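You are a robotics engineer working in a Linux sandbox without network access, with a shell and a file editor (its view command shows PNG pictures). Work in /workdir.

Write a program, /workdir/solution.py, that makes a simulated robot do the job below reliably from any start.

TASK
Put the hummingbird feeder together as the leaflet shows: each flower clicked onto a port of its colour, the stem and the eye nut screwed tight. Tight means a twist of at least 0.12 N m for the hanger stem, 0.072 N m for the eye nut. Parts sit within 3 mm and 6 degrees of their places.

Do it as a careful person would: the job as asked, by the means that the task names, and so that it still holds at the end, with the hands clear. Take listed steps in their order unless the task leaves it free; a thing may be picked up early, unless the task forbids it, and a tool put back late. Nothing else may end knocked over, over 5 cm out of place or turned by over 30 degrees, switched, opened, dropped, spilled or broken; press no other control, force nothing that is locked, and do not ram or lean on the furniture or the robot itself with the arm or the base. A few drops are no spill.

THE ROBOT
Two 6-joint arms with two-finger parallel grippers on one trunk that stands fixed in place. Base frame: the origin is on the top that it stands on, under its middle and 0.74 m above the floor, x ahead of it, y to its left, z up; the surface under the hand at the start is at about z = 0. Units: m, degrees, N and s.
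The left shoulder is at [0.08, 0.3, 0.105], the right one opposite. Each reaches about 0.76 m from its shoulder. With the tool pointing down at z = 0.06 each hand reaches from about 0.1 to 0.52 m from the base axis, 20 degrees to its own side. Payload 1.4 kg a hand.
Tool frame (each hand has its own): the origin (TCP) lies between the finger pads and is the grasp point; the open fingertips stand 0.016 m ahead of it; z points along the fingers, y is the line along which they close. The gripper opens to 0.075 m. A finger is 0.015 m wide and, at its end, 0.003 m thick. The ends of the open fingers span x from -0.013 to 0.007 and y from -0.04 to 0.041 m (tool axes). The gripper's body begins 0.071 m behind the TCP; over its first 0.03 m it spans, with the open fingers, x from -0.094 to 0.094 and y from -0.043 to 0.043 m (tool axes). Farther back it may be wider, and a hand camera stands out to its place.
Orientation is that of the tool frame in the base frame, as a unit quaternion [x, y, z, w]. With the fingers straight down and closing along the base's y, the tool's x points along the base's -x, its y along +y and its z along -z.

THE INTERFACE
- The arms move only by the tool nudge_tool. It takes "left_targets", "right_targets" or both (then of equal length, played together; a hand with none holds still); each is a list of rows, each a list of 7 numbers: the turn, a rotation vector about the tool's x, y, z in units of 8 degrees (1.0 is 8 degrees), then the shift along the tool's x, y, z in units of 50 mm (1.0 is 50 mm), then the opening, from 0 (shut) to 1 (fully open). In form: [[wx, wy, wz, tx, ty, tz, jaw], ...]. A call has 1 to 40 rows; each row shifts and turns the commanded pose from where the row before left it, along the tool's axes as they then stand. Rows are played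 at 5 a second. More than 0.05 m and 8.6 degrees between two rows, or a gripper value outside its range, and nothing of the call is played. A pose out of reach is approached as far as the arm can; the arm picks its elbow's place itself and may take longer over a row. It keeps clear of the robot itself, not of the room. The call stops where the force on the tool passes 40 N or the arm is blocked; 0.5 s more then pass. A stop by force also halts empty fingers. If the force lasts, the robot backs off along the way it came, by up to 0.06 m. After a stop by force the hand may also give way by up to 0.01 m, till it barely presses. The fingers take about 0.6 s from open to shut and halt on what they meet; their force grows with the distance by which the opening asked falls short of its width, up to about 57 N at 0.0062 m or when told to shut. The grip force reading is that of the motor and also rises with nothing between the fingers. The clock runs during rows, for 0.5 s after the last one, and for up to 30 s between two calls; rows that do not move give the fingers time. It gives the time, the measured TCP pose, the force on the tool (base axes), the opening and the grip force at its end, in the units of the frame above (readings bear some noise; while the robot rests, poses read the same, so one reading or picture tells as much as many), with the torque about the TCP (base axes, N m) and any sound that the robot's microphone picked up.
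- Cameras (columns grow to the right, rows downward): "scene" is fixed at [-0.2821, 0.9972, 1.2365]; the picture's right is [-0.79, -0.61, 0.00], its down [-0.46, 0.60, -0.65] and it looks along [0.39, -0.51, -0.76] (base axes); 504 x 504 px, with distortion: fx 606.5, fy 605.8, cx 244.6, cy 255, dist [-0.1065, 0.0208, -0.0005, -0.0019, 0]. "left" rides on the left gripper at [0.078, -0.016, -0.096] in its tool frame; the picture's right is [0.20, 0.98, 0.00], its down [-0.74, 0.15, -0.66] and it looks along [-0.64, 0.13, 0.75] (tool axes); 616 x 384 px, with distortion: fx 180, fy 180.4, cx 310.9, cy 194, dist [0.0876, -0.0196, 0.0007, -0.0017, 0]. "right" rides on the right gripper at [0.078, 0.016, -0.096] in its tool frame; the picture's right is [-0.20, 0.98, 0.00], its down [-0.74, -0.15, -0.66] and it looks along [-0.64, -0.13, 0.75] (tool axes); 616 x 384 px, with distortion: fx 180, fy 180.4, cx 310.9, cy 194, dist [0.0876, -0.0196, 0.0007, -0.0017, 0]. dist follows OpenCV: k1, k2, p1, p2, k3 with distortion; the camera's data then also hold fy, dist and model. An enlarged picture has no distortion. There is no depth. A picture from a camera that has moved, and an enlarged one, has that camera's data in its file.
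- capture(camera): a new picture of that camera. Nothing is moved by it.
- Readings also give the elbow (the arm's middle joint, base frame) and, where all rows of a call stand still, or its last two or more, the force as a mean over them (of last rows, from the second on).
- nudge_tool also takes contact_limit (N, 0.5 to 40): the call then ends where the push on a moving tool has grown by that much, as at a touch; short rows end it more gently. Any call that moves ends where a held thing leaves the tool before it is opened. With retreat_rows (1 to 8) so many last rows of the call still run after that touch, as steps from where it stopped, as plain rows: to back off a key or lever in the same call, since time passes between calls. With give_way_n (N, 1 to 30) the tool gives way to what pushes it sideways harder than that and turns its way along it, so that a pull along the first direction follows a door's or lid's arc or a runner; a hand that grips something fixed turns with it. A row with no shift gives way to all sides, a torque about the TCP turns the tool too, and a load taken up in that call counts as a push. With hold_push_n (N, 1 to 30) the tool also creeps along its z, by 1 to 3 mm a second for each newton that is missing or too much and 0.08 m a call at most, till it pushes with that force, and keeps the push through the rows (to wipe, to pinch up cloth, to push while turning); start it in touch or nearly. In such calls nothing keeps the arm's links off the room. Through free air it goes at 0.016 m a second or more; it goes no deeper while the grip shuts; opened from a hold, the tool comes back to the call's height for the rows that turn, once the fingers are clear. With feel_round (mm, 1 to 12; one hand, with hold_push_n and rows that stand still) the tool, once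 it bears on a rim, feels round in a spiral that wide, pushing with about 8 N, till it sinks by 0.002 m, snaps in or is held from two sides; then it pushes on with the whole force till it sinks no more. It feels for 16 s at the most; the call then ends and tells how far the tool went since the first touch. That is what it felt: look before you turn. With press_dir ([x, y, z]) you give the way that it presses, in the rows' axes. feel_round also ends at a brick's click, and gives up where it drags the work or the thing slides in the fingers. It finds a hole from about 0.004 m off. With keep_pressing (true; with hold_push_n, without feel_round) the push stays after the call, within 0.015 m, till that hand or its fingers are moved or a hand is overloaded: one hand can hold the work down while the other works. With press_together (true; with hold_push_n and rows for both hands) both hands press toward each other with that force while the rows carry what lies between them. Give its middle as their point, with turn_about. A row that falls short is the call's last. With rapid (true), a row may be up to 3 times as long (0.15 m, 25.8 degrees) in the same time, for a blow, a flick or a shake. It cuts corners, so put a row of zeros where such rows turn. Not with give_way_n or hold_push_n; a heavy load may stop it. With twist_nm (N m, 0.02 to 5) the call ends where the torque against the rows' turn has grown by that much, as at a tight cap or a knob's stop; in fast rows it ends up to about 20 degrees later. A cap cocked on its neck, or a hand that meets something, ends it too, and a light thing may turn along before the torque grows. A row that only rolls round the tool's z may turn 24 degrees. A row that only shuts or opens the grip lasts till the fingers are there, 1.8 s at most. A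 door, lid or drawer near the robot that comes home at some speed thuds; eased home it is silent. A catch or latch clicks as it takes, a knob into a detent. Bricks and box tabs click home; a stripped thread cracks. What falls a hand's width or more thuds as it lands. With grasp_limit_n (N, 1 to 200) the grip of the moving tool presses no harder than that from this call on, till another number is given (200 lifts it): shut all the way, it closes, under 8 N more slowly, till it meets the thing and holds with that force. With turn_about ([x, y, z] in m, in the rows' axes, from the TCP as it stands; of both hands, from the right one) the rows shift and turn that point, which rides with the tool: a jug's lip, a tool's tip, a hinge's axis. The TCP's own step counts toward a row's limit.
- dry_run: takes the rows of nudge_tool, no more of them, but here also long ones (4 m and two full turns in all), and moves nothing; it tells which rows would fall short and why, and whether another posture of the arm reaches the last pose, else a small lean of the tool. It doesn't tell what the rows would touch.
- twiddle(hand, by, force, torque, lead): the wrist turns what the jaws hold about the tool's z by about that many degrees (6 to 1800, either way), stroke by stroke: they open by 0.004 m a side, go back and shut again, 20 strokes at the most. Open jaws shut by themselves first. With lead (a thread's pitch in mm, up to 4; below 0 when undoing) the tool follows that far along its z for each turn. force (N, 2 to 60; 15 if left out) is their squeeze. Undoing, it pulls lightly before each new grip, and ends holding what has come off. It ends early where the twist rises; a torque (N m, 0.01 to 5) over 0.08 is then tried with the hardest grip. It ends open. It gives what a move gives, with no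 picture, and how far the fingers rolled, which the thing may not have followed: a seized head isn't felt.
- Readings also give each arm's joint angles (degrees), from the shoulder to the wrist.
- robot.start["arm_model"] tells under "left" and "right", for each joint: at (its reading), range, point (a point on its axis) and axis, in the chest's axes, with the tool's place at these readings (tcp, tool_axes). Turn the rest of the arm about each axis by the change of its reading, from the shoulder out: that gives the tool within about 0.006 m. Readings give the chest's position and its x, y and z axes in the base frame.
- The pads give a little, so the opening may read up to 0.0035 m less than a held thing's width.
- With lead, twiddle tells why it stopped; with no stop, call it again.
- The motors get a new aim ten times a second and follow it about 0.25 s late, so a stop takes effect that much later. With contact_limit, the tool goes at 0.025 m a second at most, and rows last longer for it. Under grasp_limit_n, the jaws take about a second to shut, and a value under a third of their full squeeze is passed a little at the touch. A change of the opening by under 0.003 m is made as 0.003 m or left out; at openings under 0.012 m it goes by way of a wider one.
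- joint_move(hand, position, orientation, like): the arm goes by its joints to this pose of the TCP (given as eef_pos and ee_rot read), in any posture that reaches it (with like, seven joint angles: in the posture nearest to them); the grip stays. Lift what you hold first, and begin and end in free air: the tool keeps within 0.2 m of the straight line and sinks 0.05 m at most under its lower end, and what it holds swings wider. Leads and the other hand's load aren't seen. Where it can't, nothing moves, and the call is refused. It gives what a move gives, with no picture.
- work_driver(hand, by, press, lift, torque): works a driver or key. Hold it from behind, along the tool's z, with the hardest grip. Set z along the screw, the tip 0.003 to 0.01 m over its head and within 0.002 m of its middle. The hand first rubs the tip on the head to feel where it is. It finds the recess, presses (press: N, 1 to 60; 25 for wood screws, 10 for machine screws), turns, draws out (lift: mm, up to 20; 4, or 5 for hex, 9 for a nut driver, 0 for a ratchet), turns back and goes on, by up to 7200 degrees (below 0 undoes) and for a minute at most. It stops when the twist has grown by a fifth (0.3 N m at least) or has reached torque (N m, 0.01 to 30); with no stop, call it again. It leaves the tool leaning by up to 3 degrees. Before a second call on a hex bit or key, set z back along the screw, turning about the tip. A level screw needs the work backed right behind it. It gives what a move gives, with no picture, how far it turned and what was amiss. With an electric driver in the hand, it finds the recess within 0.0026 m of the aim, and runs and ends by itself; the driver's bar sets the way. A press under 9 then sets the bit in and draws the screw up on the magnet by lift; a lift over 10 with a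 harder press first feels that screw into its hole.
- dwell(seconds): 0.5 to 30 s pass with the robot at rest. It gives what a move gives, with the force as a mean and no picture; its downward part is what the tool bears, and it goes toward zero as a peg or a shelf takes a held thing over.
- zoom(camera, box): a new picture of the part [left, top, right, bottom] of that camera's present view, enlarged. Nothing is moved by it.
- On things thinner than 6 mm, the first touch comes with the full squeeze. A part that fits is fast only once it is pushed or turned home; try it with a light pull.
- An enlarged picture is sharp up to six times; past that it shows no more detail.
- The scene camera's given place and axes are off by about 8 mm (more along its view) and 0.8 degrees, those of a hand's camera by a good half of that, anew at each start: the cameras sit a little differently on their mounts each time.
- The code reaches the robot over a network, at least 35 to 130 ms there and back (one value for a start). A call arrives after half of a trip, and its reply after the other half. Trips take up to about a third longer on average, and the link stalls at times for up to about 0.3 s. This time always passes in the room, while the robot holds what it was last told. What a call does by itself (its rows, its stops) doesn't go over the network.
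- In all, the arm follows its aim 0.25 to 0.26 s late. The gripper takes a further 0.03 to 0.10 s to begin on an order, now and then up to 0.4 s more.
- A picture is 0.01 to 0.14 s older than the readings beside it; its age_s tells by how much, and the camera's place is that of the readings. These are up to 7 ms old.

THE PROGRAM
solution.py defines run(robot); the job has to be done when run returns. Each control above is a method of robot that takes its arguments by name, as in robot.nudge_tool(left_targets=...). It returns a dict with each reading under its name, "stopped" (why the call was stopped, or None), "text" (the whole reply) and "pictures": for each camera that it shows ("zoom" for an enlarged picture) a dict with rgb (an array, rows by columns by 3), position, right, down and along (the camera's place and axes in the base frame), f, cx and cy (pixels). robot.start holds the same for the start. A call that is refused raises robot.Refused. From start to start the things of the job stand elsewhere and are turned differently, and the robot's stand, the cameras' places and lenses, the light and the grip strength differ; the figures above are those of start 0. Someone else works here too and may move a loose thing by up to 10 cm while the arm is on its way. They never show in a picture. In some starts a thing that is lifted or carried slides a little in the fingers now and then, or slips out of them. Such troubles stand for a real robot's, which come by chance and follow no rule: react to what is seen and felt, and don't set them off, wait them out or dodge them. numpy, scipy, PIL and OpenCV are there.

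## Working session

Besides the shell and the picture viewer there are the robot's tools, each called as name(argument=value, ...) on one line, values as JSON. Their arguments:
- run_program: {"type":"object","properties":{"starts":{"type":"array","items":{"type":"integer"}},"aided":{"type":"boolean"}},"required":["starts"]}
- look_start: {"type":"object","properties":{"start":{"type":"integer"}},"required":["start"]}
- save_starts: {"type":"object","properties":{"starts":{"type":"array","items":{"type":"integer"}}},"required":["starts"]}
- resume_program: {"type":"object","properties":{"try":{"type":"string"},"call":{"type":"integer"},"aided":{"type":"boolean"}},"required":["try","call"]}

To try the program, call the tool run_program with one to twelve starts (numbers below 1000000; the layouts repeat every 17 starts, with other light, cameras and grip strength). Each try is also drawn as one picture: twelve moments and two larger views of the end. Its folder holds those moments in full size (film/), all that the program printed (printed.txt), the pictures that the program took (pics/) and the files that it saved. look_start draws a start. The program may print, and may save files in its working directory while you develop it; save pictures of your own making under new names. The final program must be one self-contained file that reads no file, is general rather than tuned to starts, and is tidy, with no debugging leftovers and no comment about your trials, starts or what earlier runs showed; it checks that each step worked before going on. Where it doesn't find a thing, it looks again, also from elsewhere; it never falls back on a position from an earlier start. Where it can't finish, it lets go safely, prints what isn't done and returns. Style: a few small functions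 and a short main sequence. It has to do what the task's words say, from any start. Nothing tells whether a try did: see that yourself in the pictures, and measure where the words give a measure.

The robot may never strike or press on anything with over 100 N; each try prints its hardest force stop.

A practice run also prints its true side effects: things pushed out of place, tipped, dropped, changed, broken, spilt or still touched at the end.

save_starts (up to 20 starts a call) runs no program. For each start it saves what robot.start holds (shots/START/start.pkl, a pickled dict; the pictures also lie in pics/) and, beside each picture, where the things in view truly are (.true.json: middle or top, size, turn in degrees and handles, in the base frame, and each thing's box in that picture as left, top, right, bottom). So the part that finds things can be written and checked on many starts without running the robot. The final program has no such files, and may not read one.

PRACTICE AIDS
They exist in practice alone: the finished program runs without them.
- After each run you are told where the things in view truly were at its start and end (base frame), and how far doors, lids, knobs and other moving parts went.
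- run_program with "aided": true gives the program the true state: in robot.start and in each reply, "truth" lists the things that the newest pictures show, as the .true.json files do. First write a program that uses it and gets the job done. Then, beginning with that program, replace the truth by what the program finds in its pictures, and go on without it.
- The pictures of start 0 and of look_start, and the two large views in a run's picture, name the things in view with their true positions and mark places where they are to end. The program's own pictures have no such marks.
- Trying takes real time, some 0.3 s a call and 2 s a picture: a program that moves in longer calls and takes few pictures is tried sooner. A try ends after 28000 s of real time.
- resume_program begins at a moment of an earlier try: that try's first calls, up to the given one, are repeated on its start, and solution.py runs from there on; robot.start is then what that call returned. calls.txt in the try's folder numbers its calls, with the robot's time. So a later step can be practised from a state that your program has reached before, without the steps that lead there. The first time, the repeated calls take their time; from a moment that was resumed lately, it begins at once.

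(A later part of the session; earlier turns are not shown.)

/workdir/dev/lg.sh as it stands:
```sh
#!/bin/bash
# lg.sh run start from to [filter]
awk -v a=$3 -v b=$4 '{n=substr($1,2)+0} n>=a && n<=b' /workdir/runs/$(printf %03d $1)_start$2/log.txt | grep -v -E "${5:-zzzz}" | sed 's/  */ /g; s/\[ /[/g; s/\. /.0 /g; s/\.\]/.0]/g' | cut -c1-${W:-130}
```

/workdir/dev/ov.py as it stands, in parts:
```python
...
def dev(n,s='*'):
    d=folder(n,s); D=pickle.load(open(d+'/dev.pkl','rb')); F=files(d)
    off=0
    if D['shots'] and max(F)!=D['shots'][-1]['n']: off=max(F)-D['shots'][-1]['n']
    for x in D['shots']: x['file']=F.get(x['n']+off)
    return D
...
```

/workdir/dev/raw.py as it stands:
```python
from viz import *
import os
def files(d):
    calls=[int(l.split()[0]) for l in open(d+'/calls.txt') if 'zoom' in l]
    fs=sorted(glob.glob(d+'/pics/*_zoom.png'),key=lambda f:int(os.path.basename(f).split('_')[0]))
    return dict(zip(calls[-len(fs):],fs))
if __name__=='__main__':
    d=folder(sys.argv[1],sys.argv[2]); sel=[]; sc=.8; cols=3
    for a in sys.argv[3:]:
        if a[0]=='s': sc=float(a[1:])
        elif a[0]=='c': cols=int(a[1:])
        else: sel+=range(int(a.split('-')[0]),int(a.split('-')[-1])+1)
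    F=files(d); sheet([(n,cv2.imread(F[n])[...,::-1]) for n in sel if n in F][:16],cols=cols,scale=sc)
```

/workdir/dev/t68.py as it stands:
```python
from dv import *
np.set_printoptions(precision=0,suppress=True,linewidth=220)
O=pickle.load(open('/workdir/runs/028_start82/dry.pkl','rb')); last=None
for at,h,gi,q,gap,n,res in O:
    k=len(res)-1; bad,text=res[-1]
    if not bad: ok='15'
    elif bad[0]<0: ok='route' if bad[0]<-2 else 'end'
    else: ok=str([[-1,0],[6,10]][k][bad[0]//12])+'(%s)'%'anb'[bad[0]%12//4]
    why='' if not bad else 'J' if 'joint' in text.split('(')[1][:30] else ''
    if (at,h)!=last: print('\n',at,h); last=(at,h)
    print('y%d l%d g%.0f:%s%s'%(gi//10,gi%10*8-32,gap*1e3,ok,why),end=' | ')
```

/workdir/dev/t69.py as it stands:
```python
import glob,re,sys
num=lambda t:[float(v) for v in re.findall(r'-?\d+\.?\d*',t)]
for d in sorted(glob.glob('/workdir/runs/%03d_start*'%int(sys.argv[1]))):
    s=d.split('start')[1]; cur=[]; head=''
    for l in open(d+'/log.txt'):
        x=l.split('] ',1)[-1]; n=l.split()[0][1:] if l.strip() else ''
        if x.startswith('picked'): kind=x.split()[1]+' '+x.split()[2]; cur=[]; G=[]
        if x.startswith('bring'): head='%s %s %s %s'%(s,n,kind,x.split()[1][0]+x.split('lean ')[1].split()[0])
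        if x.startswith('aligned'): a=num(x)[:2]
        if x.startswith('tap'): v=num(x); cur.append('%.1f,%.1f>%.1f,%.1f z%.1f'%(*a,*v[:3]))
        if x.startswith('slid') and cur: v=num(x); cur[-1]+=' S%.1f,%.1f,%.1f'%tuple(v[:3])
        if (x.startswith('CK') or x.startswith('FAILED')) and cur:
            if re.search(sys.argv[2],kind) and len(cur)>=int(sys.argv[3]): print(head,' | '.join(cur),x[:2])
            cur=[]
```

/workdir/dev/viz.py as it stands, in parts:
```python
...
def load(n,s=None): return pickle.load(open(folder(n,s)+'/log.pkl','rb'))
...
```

```bash
cd /workdir/dev; python3 t69.py 27 . 2; echo; python3 t69.py 27 'guard|seal' 1 | cut -c1-110
```

```text
70 340 sealing ring l1 0.5,0.1>0.3,0.4 z19.9 | 1.1,-0.1>1.1,-0.6 z12.7 S0.4,-0.8,0.7 CK
70 579 eye nut l23 0.6,-0.7>1.6,-0.9 z11.5 | 1.3,0.2>2.7,0.1 z12.0 | -1.9,0.2>0.3,0.6 z5.1 S-0.1,-0.6,5.5 CK
71 546 rain guard r34 -0.7,0.1>1.4,-0.6 z48.9 | 2.9,-1.2>5.2,-1.1 z49.0 | 5.1,-0.5>5.6,-0.5 z49.4 | 1.7,-0.6>4.7,-0.7 z49.4 | 3.2,1.1>4.2,0.9 z48.6 | 4.0,-2.0>5.7,-1.8 z49.3 | 6.2,-1.1>7.8,-1.3 z49.2 | 0.8,-0.6>0.8,-0.1 z41.4 S1.2,-0.1,-0.9 CK
71 695 eye nut l23 0.2,0.2>1.6,0.1 z12.2 | -1.7,-0.4>-1.3,-0.1 z5.7 S-1.6,1.3,5.6 CK
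72 122 yellow flower r17 -0.6,-0.4>0.6,0.1 z7.7 | 1.8,-0.2>1.8,0.0 z7.7 | -1.4,0.2>-1.2,0.3 z5.9 CK
72 234 yellow flower r16 1.1,0.4>0.6,0.0 z7.2 | 0.8,0.0>0.4,0.1 z7.0 | 2.0,-0.9>3.4,0.4 z6.5 | -0.2,0.1>1.1,0.3 z7.3 | 0.6,0.8>0.8,0.8 z7.4 | 0.1,-2.3>0.2,-2.1 z7.3 | 4.1,0.3>3.9,0.3 z7.4 | -1.8,-0.2>-1.4,-0.4 z5.7 CK
72 557 hanger stem l8 0.6,0.5>-0.5,0.4 z10.8 | 0.9,0.4>1.4,-0.8 z3.6 S3.0,-2.2,4.1 CK
72 795 eye nut r33 -0.5,-0.3>-0.3,-0.2 z11.4 | -0.4,0.6>1.3,0.5 z12.0 | 0.3,0.9>2.6,0.6 z12.0 | -2.5,0.0>-1.6,0.3 z5.1 S-2.7,0.3,6.0 CK
73 268 white flower r16 0.6,-0.7>0.5,0.1 z7.5 | 2.9,-0.0>2.5,0.1 z6.7 | -1.5,-0.4>-0.9,0.6 z5.8 CK
73 427 hanger stem l8 -0.3,-0.3>-0.9,0.6 z10.6 | -0.1,0.7>0.3,0.0 z10.7 | 3.1,-0.0>2.4,0.8 z3.8 S2.1,1.1,3.0 CK
74 265 white flower l16 -0.3,-0.2>-0.2,-0.2 z5.4 | 2.5,0.6>2.4,0.6 z4.1 CK
74 409 hanger stem l7 -0.4,0.5>-0.3,-0.0 z11.4 | 2.1,0.2>2.1,-0.1 z4.9 S3.0,-0.9,4.2 CK
74 529 rain guard r32 0.3,0.2>2.1,0.1 z49.8 | 1.9,-0.1>5.0,-0.9 z49.9 | 3.1,-0.4>5.1,-0.3 z49.7 | 1.4,0.2>-0.6,-0.3 z38.7 S-0.8,-1.3,-0.7 CK
75 481 white flower r1 -0.8,-0.1>0.8,2.1 z7.3 | 1.6,0.0>1.9,0.4 z7.2 | -0.7,0.2>-1.0,0.2 z6.5 CK
75 781 eye nut l24 0.8,0.3>1.3,0.1 z13.1 | -2.4,0.3>-1.7,0.9 z6.6 S-1.9,-1.1,6.6 CK
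76 394 sealing ring l15 -0.5,-0.1>-0.4,-0.4 z18.8 | 1.0,0.9>2.3,-0.0 z12.7 S3.2,-1.5,9.6 | 1.9,-0.1>3.2,0.2 z19.5 | 0.4,0.2>-1.0,0.1 z17.5 | 1.2,1.6>1.9,0.7 z13.3 S2.3,-1.2,9.6 | 0.9,-1.4>2.3,-0.9 z13.6 S2.8,0.0,7.7 | 3.2,1.0>4.3,0.7 z19.7 | -1.4,-0.2>1.5,0.5 z15.7 FA
76 526 sealing ring l1 0.3,0.1>-0.9,-0.0 z18.0 | 0.6,0.3>1.8,0.4 z11.5 S1.0,0.0,1.8 | 2.7,0.8>3.1,0.4 z18.4 | -0.4,0.1>-1.1,0.4 z17.9 | 1.2,0.8>1.0,0.9 z12.9 S0.9,0.1,3.7 | 0.9,-1.5>0.3,-0.9 z10.5 S-0.1,-0.5,3.6 | 4.2,0.3>4.6,0.1 z19.9 | -1.3,0.5>-1.3,0.5 z19.3 FA
76 819 ant moat r25 0.4,-0.6>2.4,-0.2 z37.3 | 1.1,0.5>0.1,-0.2 z30.5 S-0.4,1.5,1.3 CK
76 902 eye nut l22 -0.6,0.6>-0.4,0.4 z13.4 | -3.3,-0.6>-2.5,-0.5 z6.3 S-2.4,-0.3,6.8 CK
78 150 yellow flower r0 -0.8,-0.1>1.1,-0.2 z7.9 | 0.9,0.6>2.3,0.4 z8.1 | -1.1,0.1>-1.0,-0.0 z6.5 CK
78 260 white flower r8 -0.1,-0.6>0.8,-0.3 z8.1 | 1.0,0.2>1.6,0.2 z8.2 | -1.0,0.1>-1.4,0.1 z6.1 CK
78 398 sealing ring l6 -0.2,-0.3>-0.3,-0.5 z19.9 | 1.5,-0.1>2.2,0.2 z14.0 S0.4,0.3,0.7 CK
78 560 rain guard l32 -0.7,0.0>3.9,0.0 z49.8 | 1.6,0.4>4.5,0.4 z49.8 | 3.3,-0.1>4.9,0.2 z50.0 | 0.5,0.0>1.5,-0.1 z49.8 | 1.5,1.4>4.1,1.8 z50.0 | 2.3,-0.9>2.0,-0.2 z49.7 | 5.3,0.4>5.9,0.5 z49.5 | -0.4,0.2>-1.2,0.1 z43.0 S-0.7,-1.9,-0.9 CK
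78 702 eye nut l23 -0.0,-0.3>0.3,-0.2 z12.2 | -2.1,-0.3>-1.8,-0.3 z11.9 | -0.4,-0.6>-1.4,0.2 z5.5 S-1.4,-0.5,5.5 CK
82 232 yellow flower r1 0.5,0.4>0.6,0.7 z7.9 | 0.7,-0.2>0.9,0.8 z7.9 | -1.8,-0.2>-1.8,0.4 z6.5 CK
83 77 cover right r1 -0.7,0.0>1.4,1.0 z41.9 | 1.2,0.3>0.3,0.3 z35.1 S-0.6,0.3,0.2 CK
83 520 rain guard r24 -0.1,-0.2>-0.1,-0.4 z50.3 | 1.2,0.3>1.2,-0.4 z43.3 S0.6,-1.8,-0.1 CK
84 330 sealing ring l1 0.3,-0.1>-0.6,-0.3 z19.1 | 1.9,0.5>1.4,0.1 z12.4 S1.6,-1.4,-0.1 CK
84 371 hanger stem l7 -1.0,-0.0>0.4,0.3 z12.1 | 1.7,0.2>1.2,0.2 z4.2 S3.6,-0.8,4.7 CK

70 340 sealing ring l1 0.5,0.1>0.3,0.4 z19.9 | 1.1,-0.1>1.1,-0.6 z12.7 S0.4,-0.8,0.7 CK
70 502 rain guard r33 -0.0,-0.0>1.4,0.3 z44.9 S1.5,0.7,-0.8 CK
71 394 sealing ring l16 0.1,0.0>-0.1,0.1 z12.0 S-0.2,-1.2,0.6 CK
71 546 rain guard r34 -0.7,0.1>1.4,-0.6 z48.9 | 2.9,-1.2>5.2,-1.1 z49.0 | 5.1,-0.5>5.6,-0.5 z49.4 | 1.7,-0.6>4
72 524 sealing ring l0 0.7,-0.6>0.1,0.2 z13.1 S-0.1,-1.1,0.7 CK
72 688 rain guard r32 0.3,-0.1>0.1,-0.3 z44.4 S0.0,0.2,-0.4 CK
73 393 sealing ring l14 -0.8,0.1>0.4,-0.4 z13.5 S-0.4,-0.7,0.1 CK
73 574 rain guard l25 -0.2,-0.0>-0.4,-0.1 z42.6 S-0.9,-1.8,-0.6 CK
74 383 sealing ring r8 0.0,0.1>0.5,-0.2 z13.9 S-0.1,-0.2,0.4 CK
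74 529 rain guard r32 0.3,0.2>2.1,0.1 z49.8 | 1.9,-0.1>5.0,-0.9 z49.9 | 3.1,-0.4>5.1,-0.3 z49.7 | 1.4,0.2>-0.6
75 542 sealing ring l1 -0.5,-0.6>0.2,-0.8 z15.0 S-0.3,-1.4,0.7 CK
75 700 rain guard r24 0.3,-0.8>0.9,0.1 z43.7 S0.1,0.3,0.6 CK
76 394 sealing ring l15 -0.5,-0.1>-0.4,-0.4 z18.8 | 1.0,0.9>2.3,-0.0 z12.7 S3.2,-1.5,9.6 | 1.9,-0.1>3.2,0.2 z1
76 526 sealing ring l1 0.3,0.1>-0.9,-0.0 z18.0 | 0.6,0.3>1.8,0.4 z11.5 S1.0,0.0,1.8 | 2.7,0.8>3.1,0.4 z18.4 | 
76 652 sealing ring l1 -0.2,0.1>0.8,-0.2 z14.5 S0.2,-0.9,0.3 CK
76 792 rain guard l41 0.7,-0.0>1.7,0.5 z45.6 S2.8,-0.2,-2.0 CK
78 398 sealing ring l6 -0.2,-0.3>-0.3,-0.5 z19.9 | 1.5,-0.1>2.2,0.2 z14.0 S0.4,0.3,0.7 CK
78 560 rain guard l32 -0.7,0.0>3.9,0.0 z49.8 | 1.6,0.4>4.5,0.4 z49.8 | 3.3,-0.1>4.9,0.2 z50.0 | 0.5,0.0>1.5,-0
79 308 sealing ring l1 -0.6,-0.4>-0.2,-0.5 z13.8 S0.5,-1.2,-0.5 CK
79 441 rain guard r25 0.5,-0.4>-0.3,0.3 z45.4 S-0.6,0.6,0.3 CK
83 370 sealing ring l1 -0.1,-0.2>0.1,-0.3 z13.6 S-0.1,0.4,-0.1 CK
83 520 rain guard r24 -0.1,-0.2>-0.1,-0.4 z50.3 | 1.2,0.3>1.2,-0.4 z43.3 S0.6,-1.8,-0.1 CK
84 330 sealing ring l1 0.3,-0.1>-0.6,-0.3 z19.1 | 1.9,0.5>1.4,0.1 z12.4 S1.6,-1.4,-0.1 CK
84 503 rain guard r23 -0.5,-0.3>0.3,0.7 z44.2 S0.4,1.5,-0.1 CK
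```

```bash
cd /workdir/dev; cat x11.py; python3 t68.py | cut -c1-900; python3 - <<'E'
import pickle,collections,re
O=pickle.load(open('/workdir/runs/028_start82/dry.pkl','rb'))
c=collections.Counter(); ex={}
for at,h,gi,q,gap,n,res in O:
    for bad,text in res:
        k=re.sub(r'-?[\d.]+','#',text)[:110]; c[k]+=1; ex[k]=text
for k,n in c.most_common(6): print(n,ex[k][:600],'\n')
E
```

```text
import re
def body(scene):
    withdraw(scene); out=[]; t0=_time.time(); keep=[scene.feeder]
    for at,yaw in [((-.001,.082),-77),((.027,-.159),0),((.122,-.394),-13),((.033,-.421),-48)]:
        part=Part(WHITE,pose([*at,.002],rot(2,yaw*DEG))); scene.parts=keep+[part]
        for arm in scene.arms:
            rb=arm.robot._r
            for gi,g in enumerate(grasps(WHITE)):
                T=part.pose@g; q=np.array([arm.joints(lifted(T,h)) for h in (0,.04)])
                if joint_margin(q)<2 or gi%10<1: continue
                gap=clearance(scene,arm,q,.04,ignore=[part],other_posture=parked(scene.other(arm))).min()
                if gap<-.004: continue
                arm.opening=.04; route=next(routes(scene,arm,q[1],.025),None)
                if route is None: continue
                path=paced(arm.hand,[arm.q,*route],1); path=path[::-1-len(path)//16][::-1]; res=[]
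                for radii in ((0.1,6),(10,15)):
                    W=[arm.joints(pose(s)@T) for r in radii for h in (40,16,-4) for s in circle(r,h,n=4)]
                    if np.isnan(W).any(): break
                    rows=copy.copy(arm).rows([*path,*W],0); text=rb.dry_run(**{arm.hand+'_targets':rows})['text']
                    m=re.search(r'row ([\d, ]+) \(',text); bad=[int(v)-len(path)-1 for v in m[1].split(',')] if m else []
                    res.append((bad,text))
                    if bad: break
                out.append((at,arm.hand,gi,q,gap,len(path),res))
        say(at,len(out),_time.time()-t0); pickle.dump(out,open('dry.pkl','wb'))

 (-0.001, 0.082) left
y0 l16 g-1:route | y0 l24 g4:end | y0 l32 g10:0(a) | y0 l40 g17:10(n) | y1 l-24 g-1:end | y1 l-16 g-0:-1(n) | y1 l-8 g1:-1(n) | y1 l0 g-1:-1(n) | y1 l8 g-0:-1(n) | y1 l16 g2:end | y1 l24 g5:end | y1 l32 g8:-1(b) | y1 l40 g10:-1(b) | y2 l-24 g8:-1(n) | y2 l-16 g7:-1(b) | y2 l-8 g6:end | y2 l0 g5:-1(b) | y5 l-24 g17:10(a) | y5 l-16 g17:10(n) | y6 l-24 g11:0(n) | y6 l-16 g10:0(a) | y6 l-8 g9:0(a) | y6 l0 g7:end | y6 l8 g5:end | y6 l16 g4:end | y6 l24 g3:-1(n) | y7 l-24 g1:end | y7 l-16 g0:end | y7 l-8 g2:end | y7 l0 g2:end | y7 l8 g2:end | y7 l16 g3:end | y7 l24 g4:-1(b) | y7 l32 g6:-1(b) | y7 l40 g7:0(n) | y8 l8 g-3:end | y8 l16 g-1:end | y8 l24 g4:end | y8 l32 g9:-1(b) | y8 l40 g2:-1(n) | y9 l8 g-3:end | y9 l16 g3:end | y9 l24 g10:0(a) | y9 l32 g17:10(b) | y9 l40 g15:6(b) | 
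 (-0.001, 0.082) right
y1 l-24 g-1:end | y1 l-16 g-0:end | y2 l-24 g8:end | y2 l-16 g7:end | y2 l-8 g6:end | y2 l0 g5:end | y2 l8 g4:end | y2 l16 g3:end | y2 l24 g1:end | y3 l-8 g11:0(n) | y3 l0 g12:end | y3 l8 g11:-1(n) | y3 l16 g8:end | y3 l24 g-4:end | y5 l0 g-3:0(n) | y5 l8 g-1:-1(n) | y5 l16 g3:-1(n) | y5 l24 g2:end | y5 l32 g-2:end | y5 l40 g-2:end | y6 l0 g1:end | y6 l8 g5:end | y6 l16 g4:end | y6 l24 g3:end | y6 l32 g1:end | y7 l8 g2:end | y7 l16 g3:end | y7 l24 g4:end | y7 l32 g3:end | 
 (0.027, -0.159) left
y0 l-24 g10:-1(n) | y0 l-16 g10:-1(n) | y0 l-8 g10:-1(n) | y0 l0 g11:-1(b) | y0 l8 g11:-1(n) | y4 l-8 g-1:10(a) | y4 l0 g8:0(b) | y4 l8 g17:-1(b) | y5 l8 g12:end | y5 l16 g11:end | y5 l24 g11:-1(b) | y5 l32 g11:-1(b) | y5 l40 g11:-1(b) | y6 l8 g12:end | y6 l16 g14:-1(n) | y6 l24 g15:-1(b) | y6 l32 g16:-1(b) | y6 l40 g17:0(b) | y7 l8 g8:end | y7 l16 g7:end | y7 l24 g1:-1(n) | y8 l8 g6:end | y8 l16 g14:-1(b) | y8 l24 g19:6(b) | y8 l32 g9:15 | y8 l40 g1:-1(b) | y9 l0 g10:end | y9 l8 g14:end | y9 l16 g17:end | y9 l24 g13:-1(n) | y9 l32 g5:-1(b) | 
 (0.027, -0.159) right
y0 l-24 g10:end | y0 l-16 g10:end | y0 l-8 g10:end | y0 l0 g11:end | y0 l8 g11:end | y0 l16 g12:end | y0 l24 g12:end | y0 l32 g13:end | y1 l-24 g16:0(a) | y1 l-16 g17:0(a) | y1 l-8 g16:-1(n) | y1 l0 g16:-1(n) | y1 l8 g15:end | y1 l16 g13:end | y1 l24 g12:end | y1 l32 g10:end | y1 l40 g9:end | y2 l-24 g-3:-1(n) | y2 l-16 g7:-1(n) | y2 l-8 g14:-1(b) | y2 l0 g2:0(a) | y3 l-16 g8:route | y3 l-8 g1:end | y4 l-24 g20:end | y4 l-16 g20:end | y4 l-8 g19:-1(a) | y4 l0 g18:-1(n) | y4 l8 g17:-1(n) | y4 l16 g16:-1(n) | y4 l24 g13:-1(n) | y4 l32 g11:-1(n) | y4 l40 g9:-1(n) | y5 l-16 g13:end | y5 l-8 g13:end | y5 l0 g12:end | y5 l8 g12:end | y5 l16 g11:end | y5 l24 g11:end | y6 l-8 g-2:end | y9 l-24 g3:route |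 y9 l-16 g5:end | y9 l-8 g6:end | y9 l0 g8:end | 
 (0.122, -0.394) right
y0 l-24 g12:0(b) | y0 l-16 g14:0(n) | y0 l-8 g15:0(b) | y0 l0 g12:0(a) | y0 l8 g9:end | y0 l16 g5:end | y0 l24 g1:end | y1 l-24 g7:-1(n) | y1 l-16 g6:-1(n) | y1 l-8 g2:-1(n) | y1 l0 g-4:-1(n) | y6 l-24 g2:-1(n) | y6 l-16 g3:-1(n) | y6 l-8 g4:-1(n) | y6 l0 g5:end | y6 l8 g4:-1(n) | y6 l16 g-2:-1(a) | y7 l-24 g8:-1(b) | y7 l-16 g8:-1(n) | y7 l-8 g7:-1(n) | y7 l0 g7:-1(n) | y7 l8 g7:-1(n) | y7 l16 g7:end | y7 l24 g5:end | y7 l32 g-1:route | y8 l-24 g6:0(a) | 
 (0.033, -0.421) right
y0 l-24 g3:route | y0 l-16 g3:route | y0 l-8 g3:route | y0 l0 g2:route | y0 l8 g2:end | y0 l16 g2:end | y0 l24 g2:end | y0 l32 g2:end | y1 l-24 g-2:route | y1 l-16 g-1:route | y1 l-8 g-1:route | y1 l0 g-3:route | y1 l8 g-3:route | y1 l16 g-0:route | y5 l-8 g0:end | y5 l0 g-2:end | y5 l8 g-2:end | y6 l-24 g9:route | y6 l-16 g9:route | y6 l-8 g8:route | y6 l0 g7:route | y6 l8 g6:route | y6 l16 g5:route | y6 l24 g4:route | y6 l32 g2:route | y7 l-24 g16:route | y7 l-16 g16:route | y7 l-8 g15:route | y7 l0 g14:route | y7 l8 g13:route | y7 l16 g11:route | y7 l24 g10:route | y7 l32 g8:route | y7 l40 g-2:route | y8 l-24 g9:-1(n) | y8 l-16 g-2:-1(n) | y9 l-24 g8:end | y9 l-16 g1:end | y9 l32 g-3:route | 
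22 right hand would fall short: row 5, 6, 7, 8, 9, 10, 11, 12, 13, 14, 15, 16, 17, 18, 19, 20, 21, 22, 23, 24, 25, 26, 27, 28, 29, 30, 31, 32 (row 5: the arm would meet the robot's body; short by 0.042 m and 8.0 degrees; no clear posture reaches the last pose from here) 

16 right hand would fall short: row 6, 7, 8, 9, 10, 11, 12, 13, 14, 15, 16, 17, 18, 19, 20, 21, 22, 23, 24, 25, 26, 27, 28, 29, 30, 31 (row 6: the arm would meet the robot's body; short by 0.012 m and 3.0 degrees; another posture of the arm reaches the last pose) 

15 right hand would fall short: row 6, 7, 8, 9, 10, 11, 12, 13, 14, 15, 16, 17, 18, 19, 20, 21, 22, 24, 25, 26, 28, 29, 30, 31 (row 6: the arm would meet the robot's body; short by 0.012 m and 2.0 degrees; no clear posture reaches the last pose from here; it does with the tool turned by [6.0, 13.0, 3.0] degrees about the base axes) 

13 left hand would fall short: row 10, 11, 12, 13, 14, 15, 16, 17, 18, 19, 20, 21, 22, 23, 24, 25, 26, 27, 28, 29, 30, 31, 32, 33, 34, 35 (row 10: the arm would meet the other arm; short by 0.023 m and 3.0 degrees; no clear posture reaches the last pose from here; it does with the tool turned by [-24.0, -18.0, -1.0] degrees about the base axes) 

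12 right hand would fall short: row 12, 13, 14, 15, 16, 17, 18, 19, 20, 21, 22, 23, 24, 25, 26, 28, 29, 30, 32, 33, 34, 35 (row 12: the arm would meet the robot's body; short by 0.003 m and 1.0 degrees; no clear posture reaches the last pose from here; it does with the tool turned by [11.0, 9.0, -4.0] degrees about the base axes) 

12 right hand would fall short: row 9, 10, 11, 12, 13, 14, 15, 16, 17, 18, 19, 20, 21, 22, 23, 24, 25, 28, 29, 30, 31, 32, 33, 34, 35 (row 9: the arm would meet the robot's body; short by 0.005 m and 2.0 degrees; no clear posture reaches the last pose from here; it does with the tool turned by [15.0, -1.0, -1.0] degrees about the base axes) 
```

```bash
cd /workdir/dev; cat p2_shapes.py; W=170 ./lg.sh 27 76 385 450 'creep|look|held' | head -50
```

```text
# --------------------------------------------------------------------- parts
# Sizes are written in mm. A part's frame lies on the table under it, with z up.


def around(radius, n):
    return radius * rot(2, np.arange(n) * 2 * np.pi / n)[:, :2, 0]


def circle(radius, z, at=(0, 0), n=48):
    return np.c_[around(radius, n) + at, np.full(n, z)] * MM


def lathe(*profile, at=(0, 0), n=48):
    """A convex piece, turned from (radius, z) pairs."""
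    return np.vstack([circle(radius, z, at, n) for radius, z in profile])


def hoop(section, n):
    """The convex pieces of a ring with the given (radius, z) section."""
    cuts = np.stack([circle(radius, z, n=n) for radius, z in section], 1)
    return [np.vstack(pair) for pair in zip(cuts, np.roll(cuts, 1, 0))]


def moved(T, pieces):
    return [apply(T, piece) for piece in pieces]


def pieces_of(shape):
    return [piece for _, pieces in shape for piece in pieces]


@dataclass(eq=False)
class Kind:
    name: str
    shape: list  # (colour, convex pieces), the lowest first, whose outline shows against what lies behind
    body: list  # (radius, bottom, top) of the cylinders that enclose it
    patch: tuple  # colour, height, inner and outer radius of its patch from above, and its least contrast
    period: float = 0  # degrees after which it looks the same again; 0 for a round thing


def flower_shape(colour, profile):
    return [(colour, [lathe(*profile, at=at, n=24) for at in around(7.3, 5)]), ("black", [circle(1.85, 11)])]


def lying_nut(name, at, dip, roll):
    """The nut on its side as a kind of its own, and the pose of the upright nut in it."""
    T = pose(np.array(at) * MM, rot(1, (90 + dip) * DEG) @ rot(2, (90 + roll) * DEG))
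    return Kind(name, [("yellow", moved(T, pieces_of(NUT.shape)))], [(22, 0, 26)], ("yellow", 13, 0, 18, 25), 360), T


def hand_shape(width):
    """The fingers and their carriage in the tool's frame."""
    cuts = [[(x, y, z) for x in xs for y in (-0.5, thick)] for z, xs, thick in ((16.5, (-5, 7.5), 3.5), (-24, (-18, 8), 12), (-62, (-85, 9), 28))]
    cuts = np.array(cuts) * MM + (0, width / 2, 0)
    carriage = np.array(list(itertools.product((-95, 10), (-45, 45), (-62, -90)))) * MM
    return [np.vstack(cuts[k:k + 2]) * (1, side, 1) for k in (0, 1) for side in (1, -1)] + [carriage]


PETAL = [(4, 0), (6.7, 2.5), (7.6, 5.5), (7.6, 8.5), (7.3, 11)]
PORTS = [(colour, at) for colour, at in zip(["yellow", "white"] * 3, around(53, 6))]
SPOKE = np.vstack([circle(2, r, at=(0, 4), n=8)[:, [2, 0, 1]] for r in (79, 101)])
EYE = moved(pose(UP * 28 * MM, rot(0, 90 * DEG)), hoop(around(2, 12) + (11, 0), 12))
KNURL = [("yellow", [lathe((11.9, 0), (13, 1.1), (13, 12.3))])]  # it mirrors what is round it, so its upper edge counts as well
CONE = lathe((13, 12.3), (4, 18.3))

BASIN = Kind("basin", [("white", [lathe((83, 27), (83, 30.3), n=96), lathe((74.4, 30), (74.4, 42.5), n=96)]),
                       ("yellow", [lathe((2.8, 43), (2.8, 84))])],
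             [(83, 0, 43), (3, 0, 84)], ("white", 35, 0, 78, 4))
RING = Kind("perch ring", [("red", hoop(around(2.9, 12) + (101, 3), 36) + hoop([(76, 0), (76, 10.8), (79.5, 0), (79.5, 10.8)], 36)
                            + [SPOKE @ rot(2, k * 60 * DEG) for k in range(6)])],
            [(104, 0, 11)], ("red", 5, 72, 106, 20), 60)
COVER = Kind("cover", [("red", [lathe((77, 0), (79, 2.5), (76, 6), n=96), lathe((13, 6), (13, 22))])]
             + [(colour, [circle(10.2, 6, at), lathe((3.5, 6), (3.5, 14), at=at)]) for colour, at in PORTS],
             [(79, 0, 14), (13, 0, 22)], ("red", 5, 0, 77, 50), 120)
YELLOW = Kind("yellow flower", flower_shape("yellow", PETAL), [(14, 0, 11)], ("yellow", 7, 0, 12, 50), 72)
WHITE = Kind("white flower", flower_shape("white", PETAL[2:]), [(14, 0, 11)], ("white", 9, 0, 11, 8), 72)  # its foot lies in shade
SEAL = Kind("sealing ring", [("black", [lathe((11.55, 0), (12, 0.45), (12, 7.55), (11.55, 8))])], [(12, 0, 8)], ("black", 4, 0, 10, 50))
STEM = Kind("hanger stem", KNURL + [("yellow", [CONE, lathe((3.9, 18), (3.9, 66)), lathe((4, 64), (11, 67.6), (11, 70)),
                                                lathe((2.8, 70), (2.8, 121))])],
            [(13, 0, 18), (4, 0, 121), (11, 64, 70)], ("yellow", 7, 0, 11, 35))
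GUARD = Kind("rain guard", [("green", [lathe((60, 0), (60, 1), (12, 19), n=96), lathe((12, 19), (12, 28))])],
             [(60, 0, 8), (40, 0, 16), (12, 0, 28)], ("green", 3, 0, 58, 30))
MOAT = Kind("ant moat", [("red", [lathe((26, 0), (28, 1.5), (28, 26))])], [(28, 0, 27)], ("red", 13, 0, 25, 35))
NUT = Kind("eye nut", KNURL + [("yellow", [CONE] + EYE)], [(13, 0, 41)], ("yellow", 14, 0, 12, 30), 180)
LYING_NUTS = dict([lying_nut("lying nut", (-14, 0, 13), 0, roll) for roll in range(0, 180, 30)] + [lying_nut("tipped nut", (-13.6, 0, 16.6), 22, 0)])
NUTS = [NUT, *LYING_NUTS]
FLOWERS = [YELLOW, WHITE]
LARGE = [COVER, BASIN, RING, GUARD, MOAT]
KIT = LARGE + [STEM] + [YELLOW] * 3 + [NUTS[1], SEAL] + [WHITE] * 3
[391 495s] picked sealing ring left [272.3 730.6] lean 15
[393 503s] travel left [-58.0 8.0 6.0 -31.0 -3.0 1.0] lean 15
[394 503s] bring left [-57.0 9.0 7.0 -32.0 -3.0 1.0] lean 15 w 21.3
[401 511s] aligned [-0.5 -0.1 21.0 ] tilt [0.4 0.1] F [-0.7, 0.0, 1.8]
[402 512s] tap [-0.4 -0.4 18.8] tilt [0.2 0.4] F [0.8, -1.3, 8.6]
[403 514s] rest -1.2
[410 521s] aligned [1.0 0.9 20.4] tilt [0.2 0.3] F [-0.1, -0.7, 1.3]
[411 523s] tap [2.3 -0.0 12.7] tilt [-0.2 0.7] F [-0.8, -0.5, 1.1]
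[412 525s] slid [3.2 -1.5 9.6] tilt [-1.3 0.4] F [0.0, 0.6, 14.2]
[413 527s] rest -6.1
[427 542s] aligned [1.9 -0.1 19.8] tilt [-0.1 0.3] F [-1.1, 0.5, 0.6]
[428 543s] tap [3.2 0.2 19.5] tilt [-0.4 0.4] F [0.4, -0.4, 7.6]
[429 545s] rest 0.7
[436 552s] aligned [0.4 0.2 20.7] tilt [-0.3 -0.2] F [0.1, -1.4, 2.0]
[437 554s] tap [-1.0 0.1 17.5] tilt [-0.0 0.1] F [0.5, 0.4, 6.5]
[438 555s] rest -1.2
```

```bash
cd /workdir/dev; for r in 24 25 26 27; do python3 t69.py $r 'seal' 1 | sed -E 's/ [-0-9.]+,[-0-9.]+>[-0-9.]+,[-0-9.]+ z(1[7-9]|2[0-9])\.[0-9] \|//g' | cut -c1-200; done; W=170 ./lg.sh 27 76 520 600 'creep|look|held|rest' | head -30
```

```text
36 342 sealing ring l7 1.0,-0.4>0.7,0.4 z13.4 S0.7,0.5,-0.1 CK
51 373 sealing ring l0 0.7,-0.4>1.7,0.8 z11.9 S1.2,1.4,-0.4 CK
52 397 sealing ring l1 1.8,0.4>1.8,0.1 z13.2 S0.8,-0.2,-1.1 CK
54 591 sealing ring l15 2.8,-0.1>2.8,0.3 z13.8 S2.7,-1.2,0.9 CK
55 327 sealing ring l1 1.2,-0.7>0.4,0.4 z11.9 S0.5,-0.0,-0.7 CK
56 317 sealing ring l14 3.4,0.2>3.4,0.2 z12.9 S2.6,-1.4,-1.2 CK
59 331 sealing ring l15 2.1,-0.2>2.5,-0.0 z12.7 S2.1,1.2,-1.2 CK
64 307 sealing ring r1 0.9,-0.4>0.6,0.1 z12.0 S0.8,-0.1,-1.3 CK
66 317 sealing ring l1 2.2,0.7>1.4,0.0 z13.3 S1.5,0.1,-1.1 CK
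70 340 sealing ring l1 1.1,-0.1>1.1,-0.6 z12.7 S0.4,-0.8,0.7 CK
71 394 sealing ring l16 0.1,0.0>-0.1,0.1 z12.0 S-0.2,-1.2,0.6 CK
72 524 sealing ring l0 0.7,-0.6>0.1,0.2 z13.1 S-0.1,-1.1,0.7 CK
73 393 sealing ring l14 -0.8,0.1>0.4,-0.4 z13.5 S-0.4,-0.7,0.1 CK
74 383 sealing ring r8 0.0,0.1>0.5,-0.2 z13.9 S-0.1,-0.2,0.4 CK
75 542 sealing ring l1 -0.5,-0.6>0.2,-0.8 z15.0 S-0.3,-1.4,0.7 CK
76 394 sealing ring l15 1.0,0.9>2.3,-0.0 z12.7 S3.2,-1.5,9.6 | 1.2,1.6>1.9,0.7 z13.3 S2.3,-1.2,9.6 | 0.9,-1.4>2.3,-0.9 z13.6 S2.8,0.0,7.7 | -1.4,-0.2>1.5,0.5 z15.7 FA
76 526 sealing ring l1 0.6,0.3>1.8,0.4 z11.5 S1.0,0.0,1.8 | 1.2,0.8>1.0,0.9 z12.9 S0.9,0.1,3.7 | 0.9,-1.5>0.3,-0.9 z10.5 S-0.1,-0.5,3.6 | -1.3,0.5>-1.3,0.5 z19.3 FA
76 652 sealing ring l1 -0.2,0.1>0.8,-0.2 z14.5 S0.2,-0.9,0.3 CK
78 398 sealing ring l6 1.5,-0.1>2.2,0.2 z14.0 S0.4,0.3,0.7 CK
79 308 sealing ring l1 -0.6,-0.4>-0.2,-0.5 z13.8 S0.5,-1.2,-0.5 CK
83 370 sealing ring l1 -0.1,-0.2>0.1,-0.3 z13.6 S-0.1,0.4,-0.1 CK
84 330 sealing ring l1 1.9,0.5>1.4,0.1 z12.4 S1.6,-1.4,-0.1 CK
[523 654s] picked sealing ring left [337.4 299.9] lean 0
[525 658s] travel left [-57.0 23.0 -11.0 -14.0 -2.0 1.0] lean 1
[526 658s] bring left [-57.0 23.0 -10.0 -15.0 -2.0 1.0] lean 1 w 21.9
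[547 680s] aligned [0.3 0.1 23.3] tilt [-0.2 -0.1] F [0.3, -0.9, 1.8]
[548 682s] tap [-0.9 -0.0 18.0 ] tilt [0.1 -0.0 ] F [1.3, -2.4, 7.2]
[556 691s] aligned [0.6 0.3 19.2] tilt [0.1 -0.1] F [-1.5, 0.6, 1.1]
[557 692s] tap [1.8 0.4 11.5] tilt [-0.1 0.0 ] F [0.0, -1.1, 1.4]
[558 694s] slid [1.0 0.0 1.8] tilt [-0.0 0.1] F [0.9, -3.0, 10.2]
[566 704s] aligned [2.7 0.8 20.0 ] tilt [-0.1 -0.1] F [-0.8, 0.6, 3.3]
[567 705s] tap [3.1 0.4 18.4] tilt [-0.4 -0.0 ] F [2.5, -3.8, 10.3]
[575 714s] aligned [-0.4 0.1 21.1] tilt [-0.1 -0.1] F [-1.5, -0.5, 0.9]
[576 716s] tap [-1.1 0.4 17.9] tilt [-0.1 0.0 ] F [1.3, -3.8, 10.5]
[591 732s] aligned [1.2 0.8 20.2] tilt [0.1 0.0 ] F [-0.5, -0.6, 2.5]
[592 734s] tap [1.0 0.9 12.9] tilt [0.1 0.3] F [-0.8, -0.6, 2.0]
[593 736s] slid [0.9 0.1 3.7] tilt [-0.0 0.3] F [2.6, -3.8, 11.8]Traceback (most recent call last):
  File "/workdir/dev/t69.py", line 5, in <module>
    for l in open(d+'/log.txt'):
             ~~~~^^^^^^^^^^^^^^
FileNotFoundError: [Errno 2] No such file or directory: '/workdir/runs/024_start0/log.txt'
```

```bash
cd /workdir/dev; cat mo.py | head -30; ls ../runs/027_start76/pics | sed -n '1,400p' | awk -F_ '{print $1}' | tr '\n' ' ' | cut -c1-900
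```

```text
from ov import *
# mo.py run:start:calls,... overlays from several starts
out=[]; sc=.8; cols=3; raw=False
for a in sys.argv[1:]:
    if a=='raw': raw=True
    elif a[0]=='s': sc=float(a[1:])
    elif a[0]=='c': cols=int(a[1:])
    else:
        r,s,ns=a.split(':'); D=dev(r,s); ns=list(map(int,ns.split(',')))
        for d in D['shots']:
            if d['n'] in ns:
                p=pic_of(d); out.append(('%s:%d %s '%(s,d['n'],d['hand'][0])+' '.join('%s %.2f'%(f[0][:6],f[3]) for f in d['fits']),draw(p,[] if raw else [(f[1],f[2],np.packbits(unz(f[8],p))) for f in d['fits']],sc)))
sheet(out,cols=cols)
000 000 000 000 000 000 004 004 005 005 007 007 008 008 009 009 010 010 013 013 014 014 016 016 017 017 020 020 021 021 022 022 023 023 025 025 026 026 029 029 030 030 032 032 033 033 034 034 035 035 038 038 039 039 042 042 043 043 045 045 046 046 047 047 048 048 051 051 052 052 054 054 055 055 058 058 059 059 060 060 061 061 063 063 064 064 067 067 068 068 070 070 071 071 072 072 073 073 076 076 077 077 084 084 086 086 093 093 097 097 1006 1006 1009 1009 100 100 1018 1018 1027 1027 102 102 1036 1036 1046 1046 1055 1055 1064 1064 1073 1073 1083 1083 1092 1092 1101 1101 110 110 1110 1110 114 114 120 120 126 126 129 129 136 136 139 139 144 144 146 146 154 154 157 157 159 159 169 169 175 175 177 177 183 183 185 185 189 189 192 192 194 194 204 204 207 207 209 209 216 216 218 218 225 225 228 228 230 230 236 236 238 238 242 242 245 245 247 247 257 257 260 260 263 263 269 269 272 272 275 275 27
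```

```bash
cd /workdir/dev; ls ../runs/027_start76/pics | grep png | awk -F_ '$1>=394 && $1<=665 {print $1}' | sort -n| tr '\n' ' '; W=150 ./lg.sh 27 76 385 470 'creep|look|rest|travel|aligned' | grep -E 'held|tap|slid' | cut -c1-100 | head -40
```

```text
395 398 401 404 413 418 420 427 429 432 435 437 445 447 455 457 462 464 472 474 481 483 488 490 499 501 506 508 516 518 524 526 531 533 540 542 554 557 559 564 566 569 572 574 579 581 587 589 596 598 606 608 616 618 625 627 632 634 642 644 653 655 660 662 [389 494s] held 0.93 width 21.6 [1.1 0.6 19.3] tilt [-0.3 -0.3]
[391 495s] held 0.97 width 21.3 [1.1 0.6 19.3] tilt [0.1 0.4]
[394 503s] held 1.00 width 21.3 [1.1 0.5 19.4] tilt [-0.2 -0.9]
[397 506s] held 1.00 width 21.3 [1.1 0.4 19.3] tilt [-0.5 0.0 ]
[399 508s] held 1.00 width 21.3 [1.1 0.6 19.3] tilt [-0.7 0.6]
[402 512s] tap [-0.4 -0.4 18.8] tilt [0.2 0.4] F [0.8, -1.3, 8.6]
[406 517s] held 1.00 width 21.3 [1.1 0.5 19.3] tilt [-1.3 1.0 ]
[408 518s] held 1.00 width 21.3 [1.1 0.5 19.2] tilt [-1.0 0.6]
[411 523s] tap [2.3 -0.0 12.7] tilt [-0.2 0.7] F [-0.8, -0.5, 1.1]
[412 525s] slid [3.2 -1.5 9.6] tilt [-1.3 0.4] F [0.0, 0.6, 14.2]
[416 530s] held 1.00 width 22.2 [0.6 0.4 17.7] tilt [-1.7 1.2]
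[418 531s] held 1.00 width 22.2 [0.6 0.5 17.5] tilt [-0.6 0.5]
[423 537s] held 1.00 width 22.2 [0.5 0.5 17.4] tilt [-1.4 0.7]
[425 539s] held 1.00 width 22.2 [0.5 0.5 17.4] tilt [-1.0 0.8]
[428 543s] tap [3.2 0.2 19.5] tilt [-0.4 0.4] F [0.4, -0.4, 7.6]
[432 548s] held 1.00 width 22.2 [0.5 0.5 17.4] tilt [-1.0 0.8]
[434 549s] held 1.00 width 22.2 [0.6 0.6 17.5] tilt [-0.8 0.7]
[437 554s] tap [-1.0 0.1 17.5] tilt [-0.0 0.1] F [0.5, 0.4, 6.5]
[441 558s] held 0.98 width 22.2 [0.6 0.7 17.4] tilt [-1.4 1.2]
[443 560s] held 1.00 width 22.2 [0.5 0.4 17.5] tilt [-0.8 0.6]
[448 566s] held 1.00 width 22.2 [0.5 0.5 17.3] tilt [-1.1 0.5]
[450 567s] held 1.00 width 22.2 [0.5 0.5 17.3] tilt [-1.3 1.0 ]
[453 572s] tap [1.9 0.7 13.3] tilt [-0.3 0.6] F [0.0, -0.6, 2.6]
[454 574s] slid [2.3 -1.2 9.6] tilt [-1.1 0.3] F [-0.5, -1.4, 12.5]
[458 578s] held 1.00 width 22.2 [0.5 0.5 17.2] tilt [-1.4 0.9]
[460 580s] held 1.00 width 22.2 [0.5 0.5 17.2] tilt [-0.7 0.6]
[465 586s] held 1.00 width 22.2 [0.5 0.5 17.1] tilt [-1.3 0.6]
[467 587s] held 1.00 width 22.2 [0.5 0.5 17.2] tilt [-1.1 0.8]
[470 592s] tap [2.3 -0.9 13.6] tilt [-0.3 0.0 ] F [-0.3, -0.8, 2.6]
```

```bash
cd /workdir/dev; python3 mo.py raw s0.8 c3 27:76:408,416,458,553,555,563,589,598,600 2>&1 | tail -2; python3 - <<'E'
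from ov import *
D=dev('27','76'); print([d['n'] for d in D['shots'] if 540<d['n']<640])
E
```

```text
[543, 545, 552, 554, 562, 564, 571, 573, 580, 582, 587, 589, 597, 599, 607, 609, 614, 616, 623, 625, 636, 639]
```

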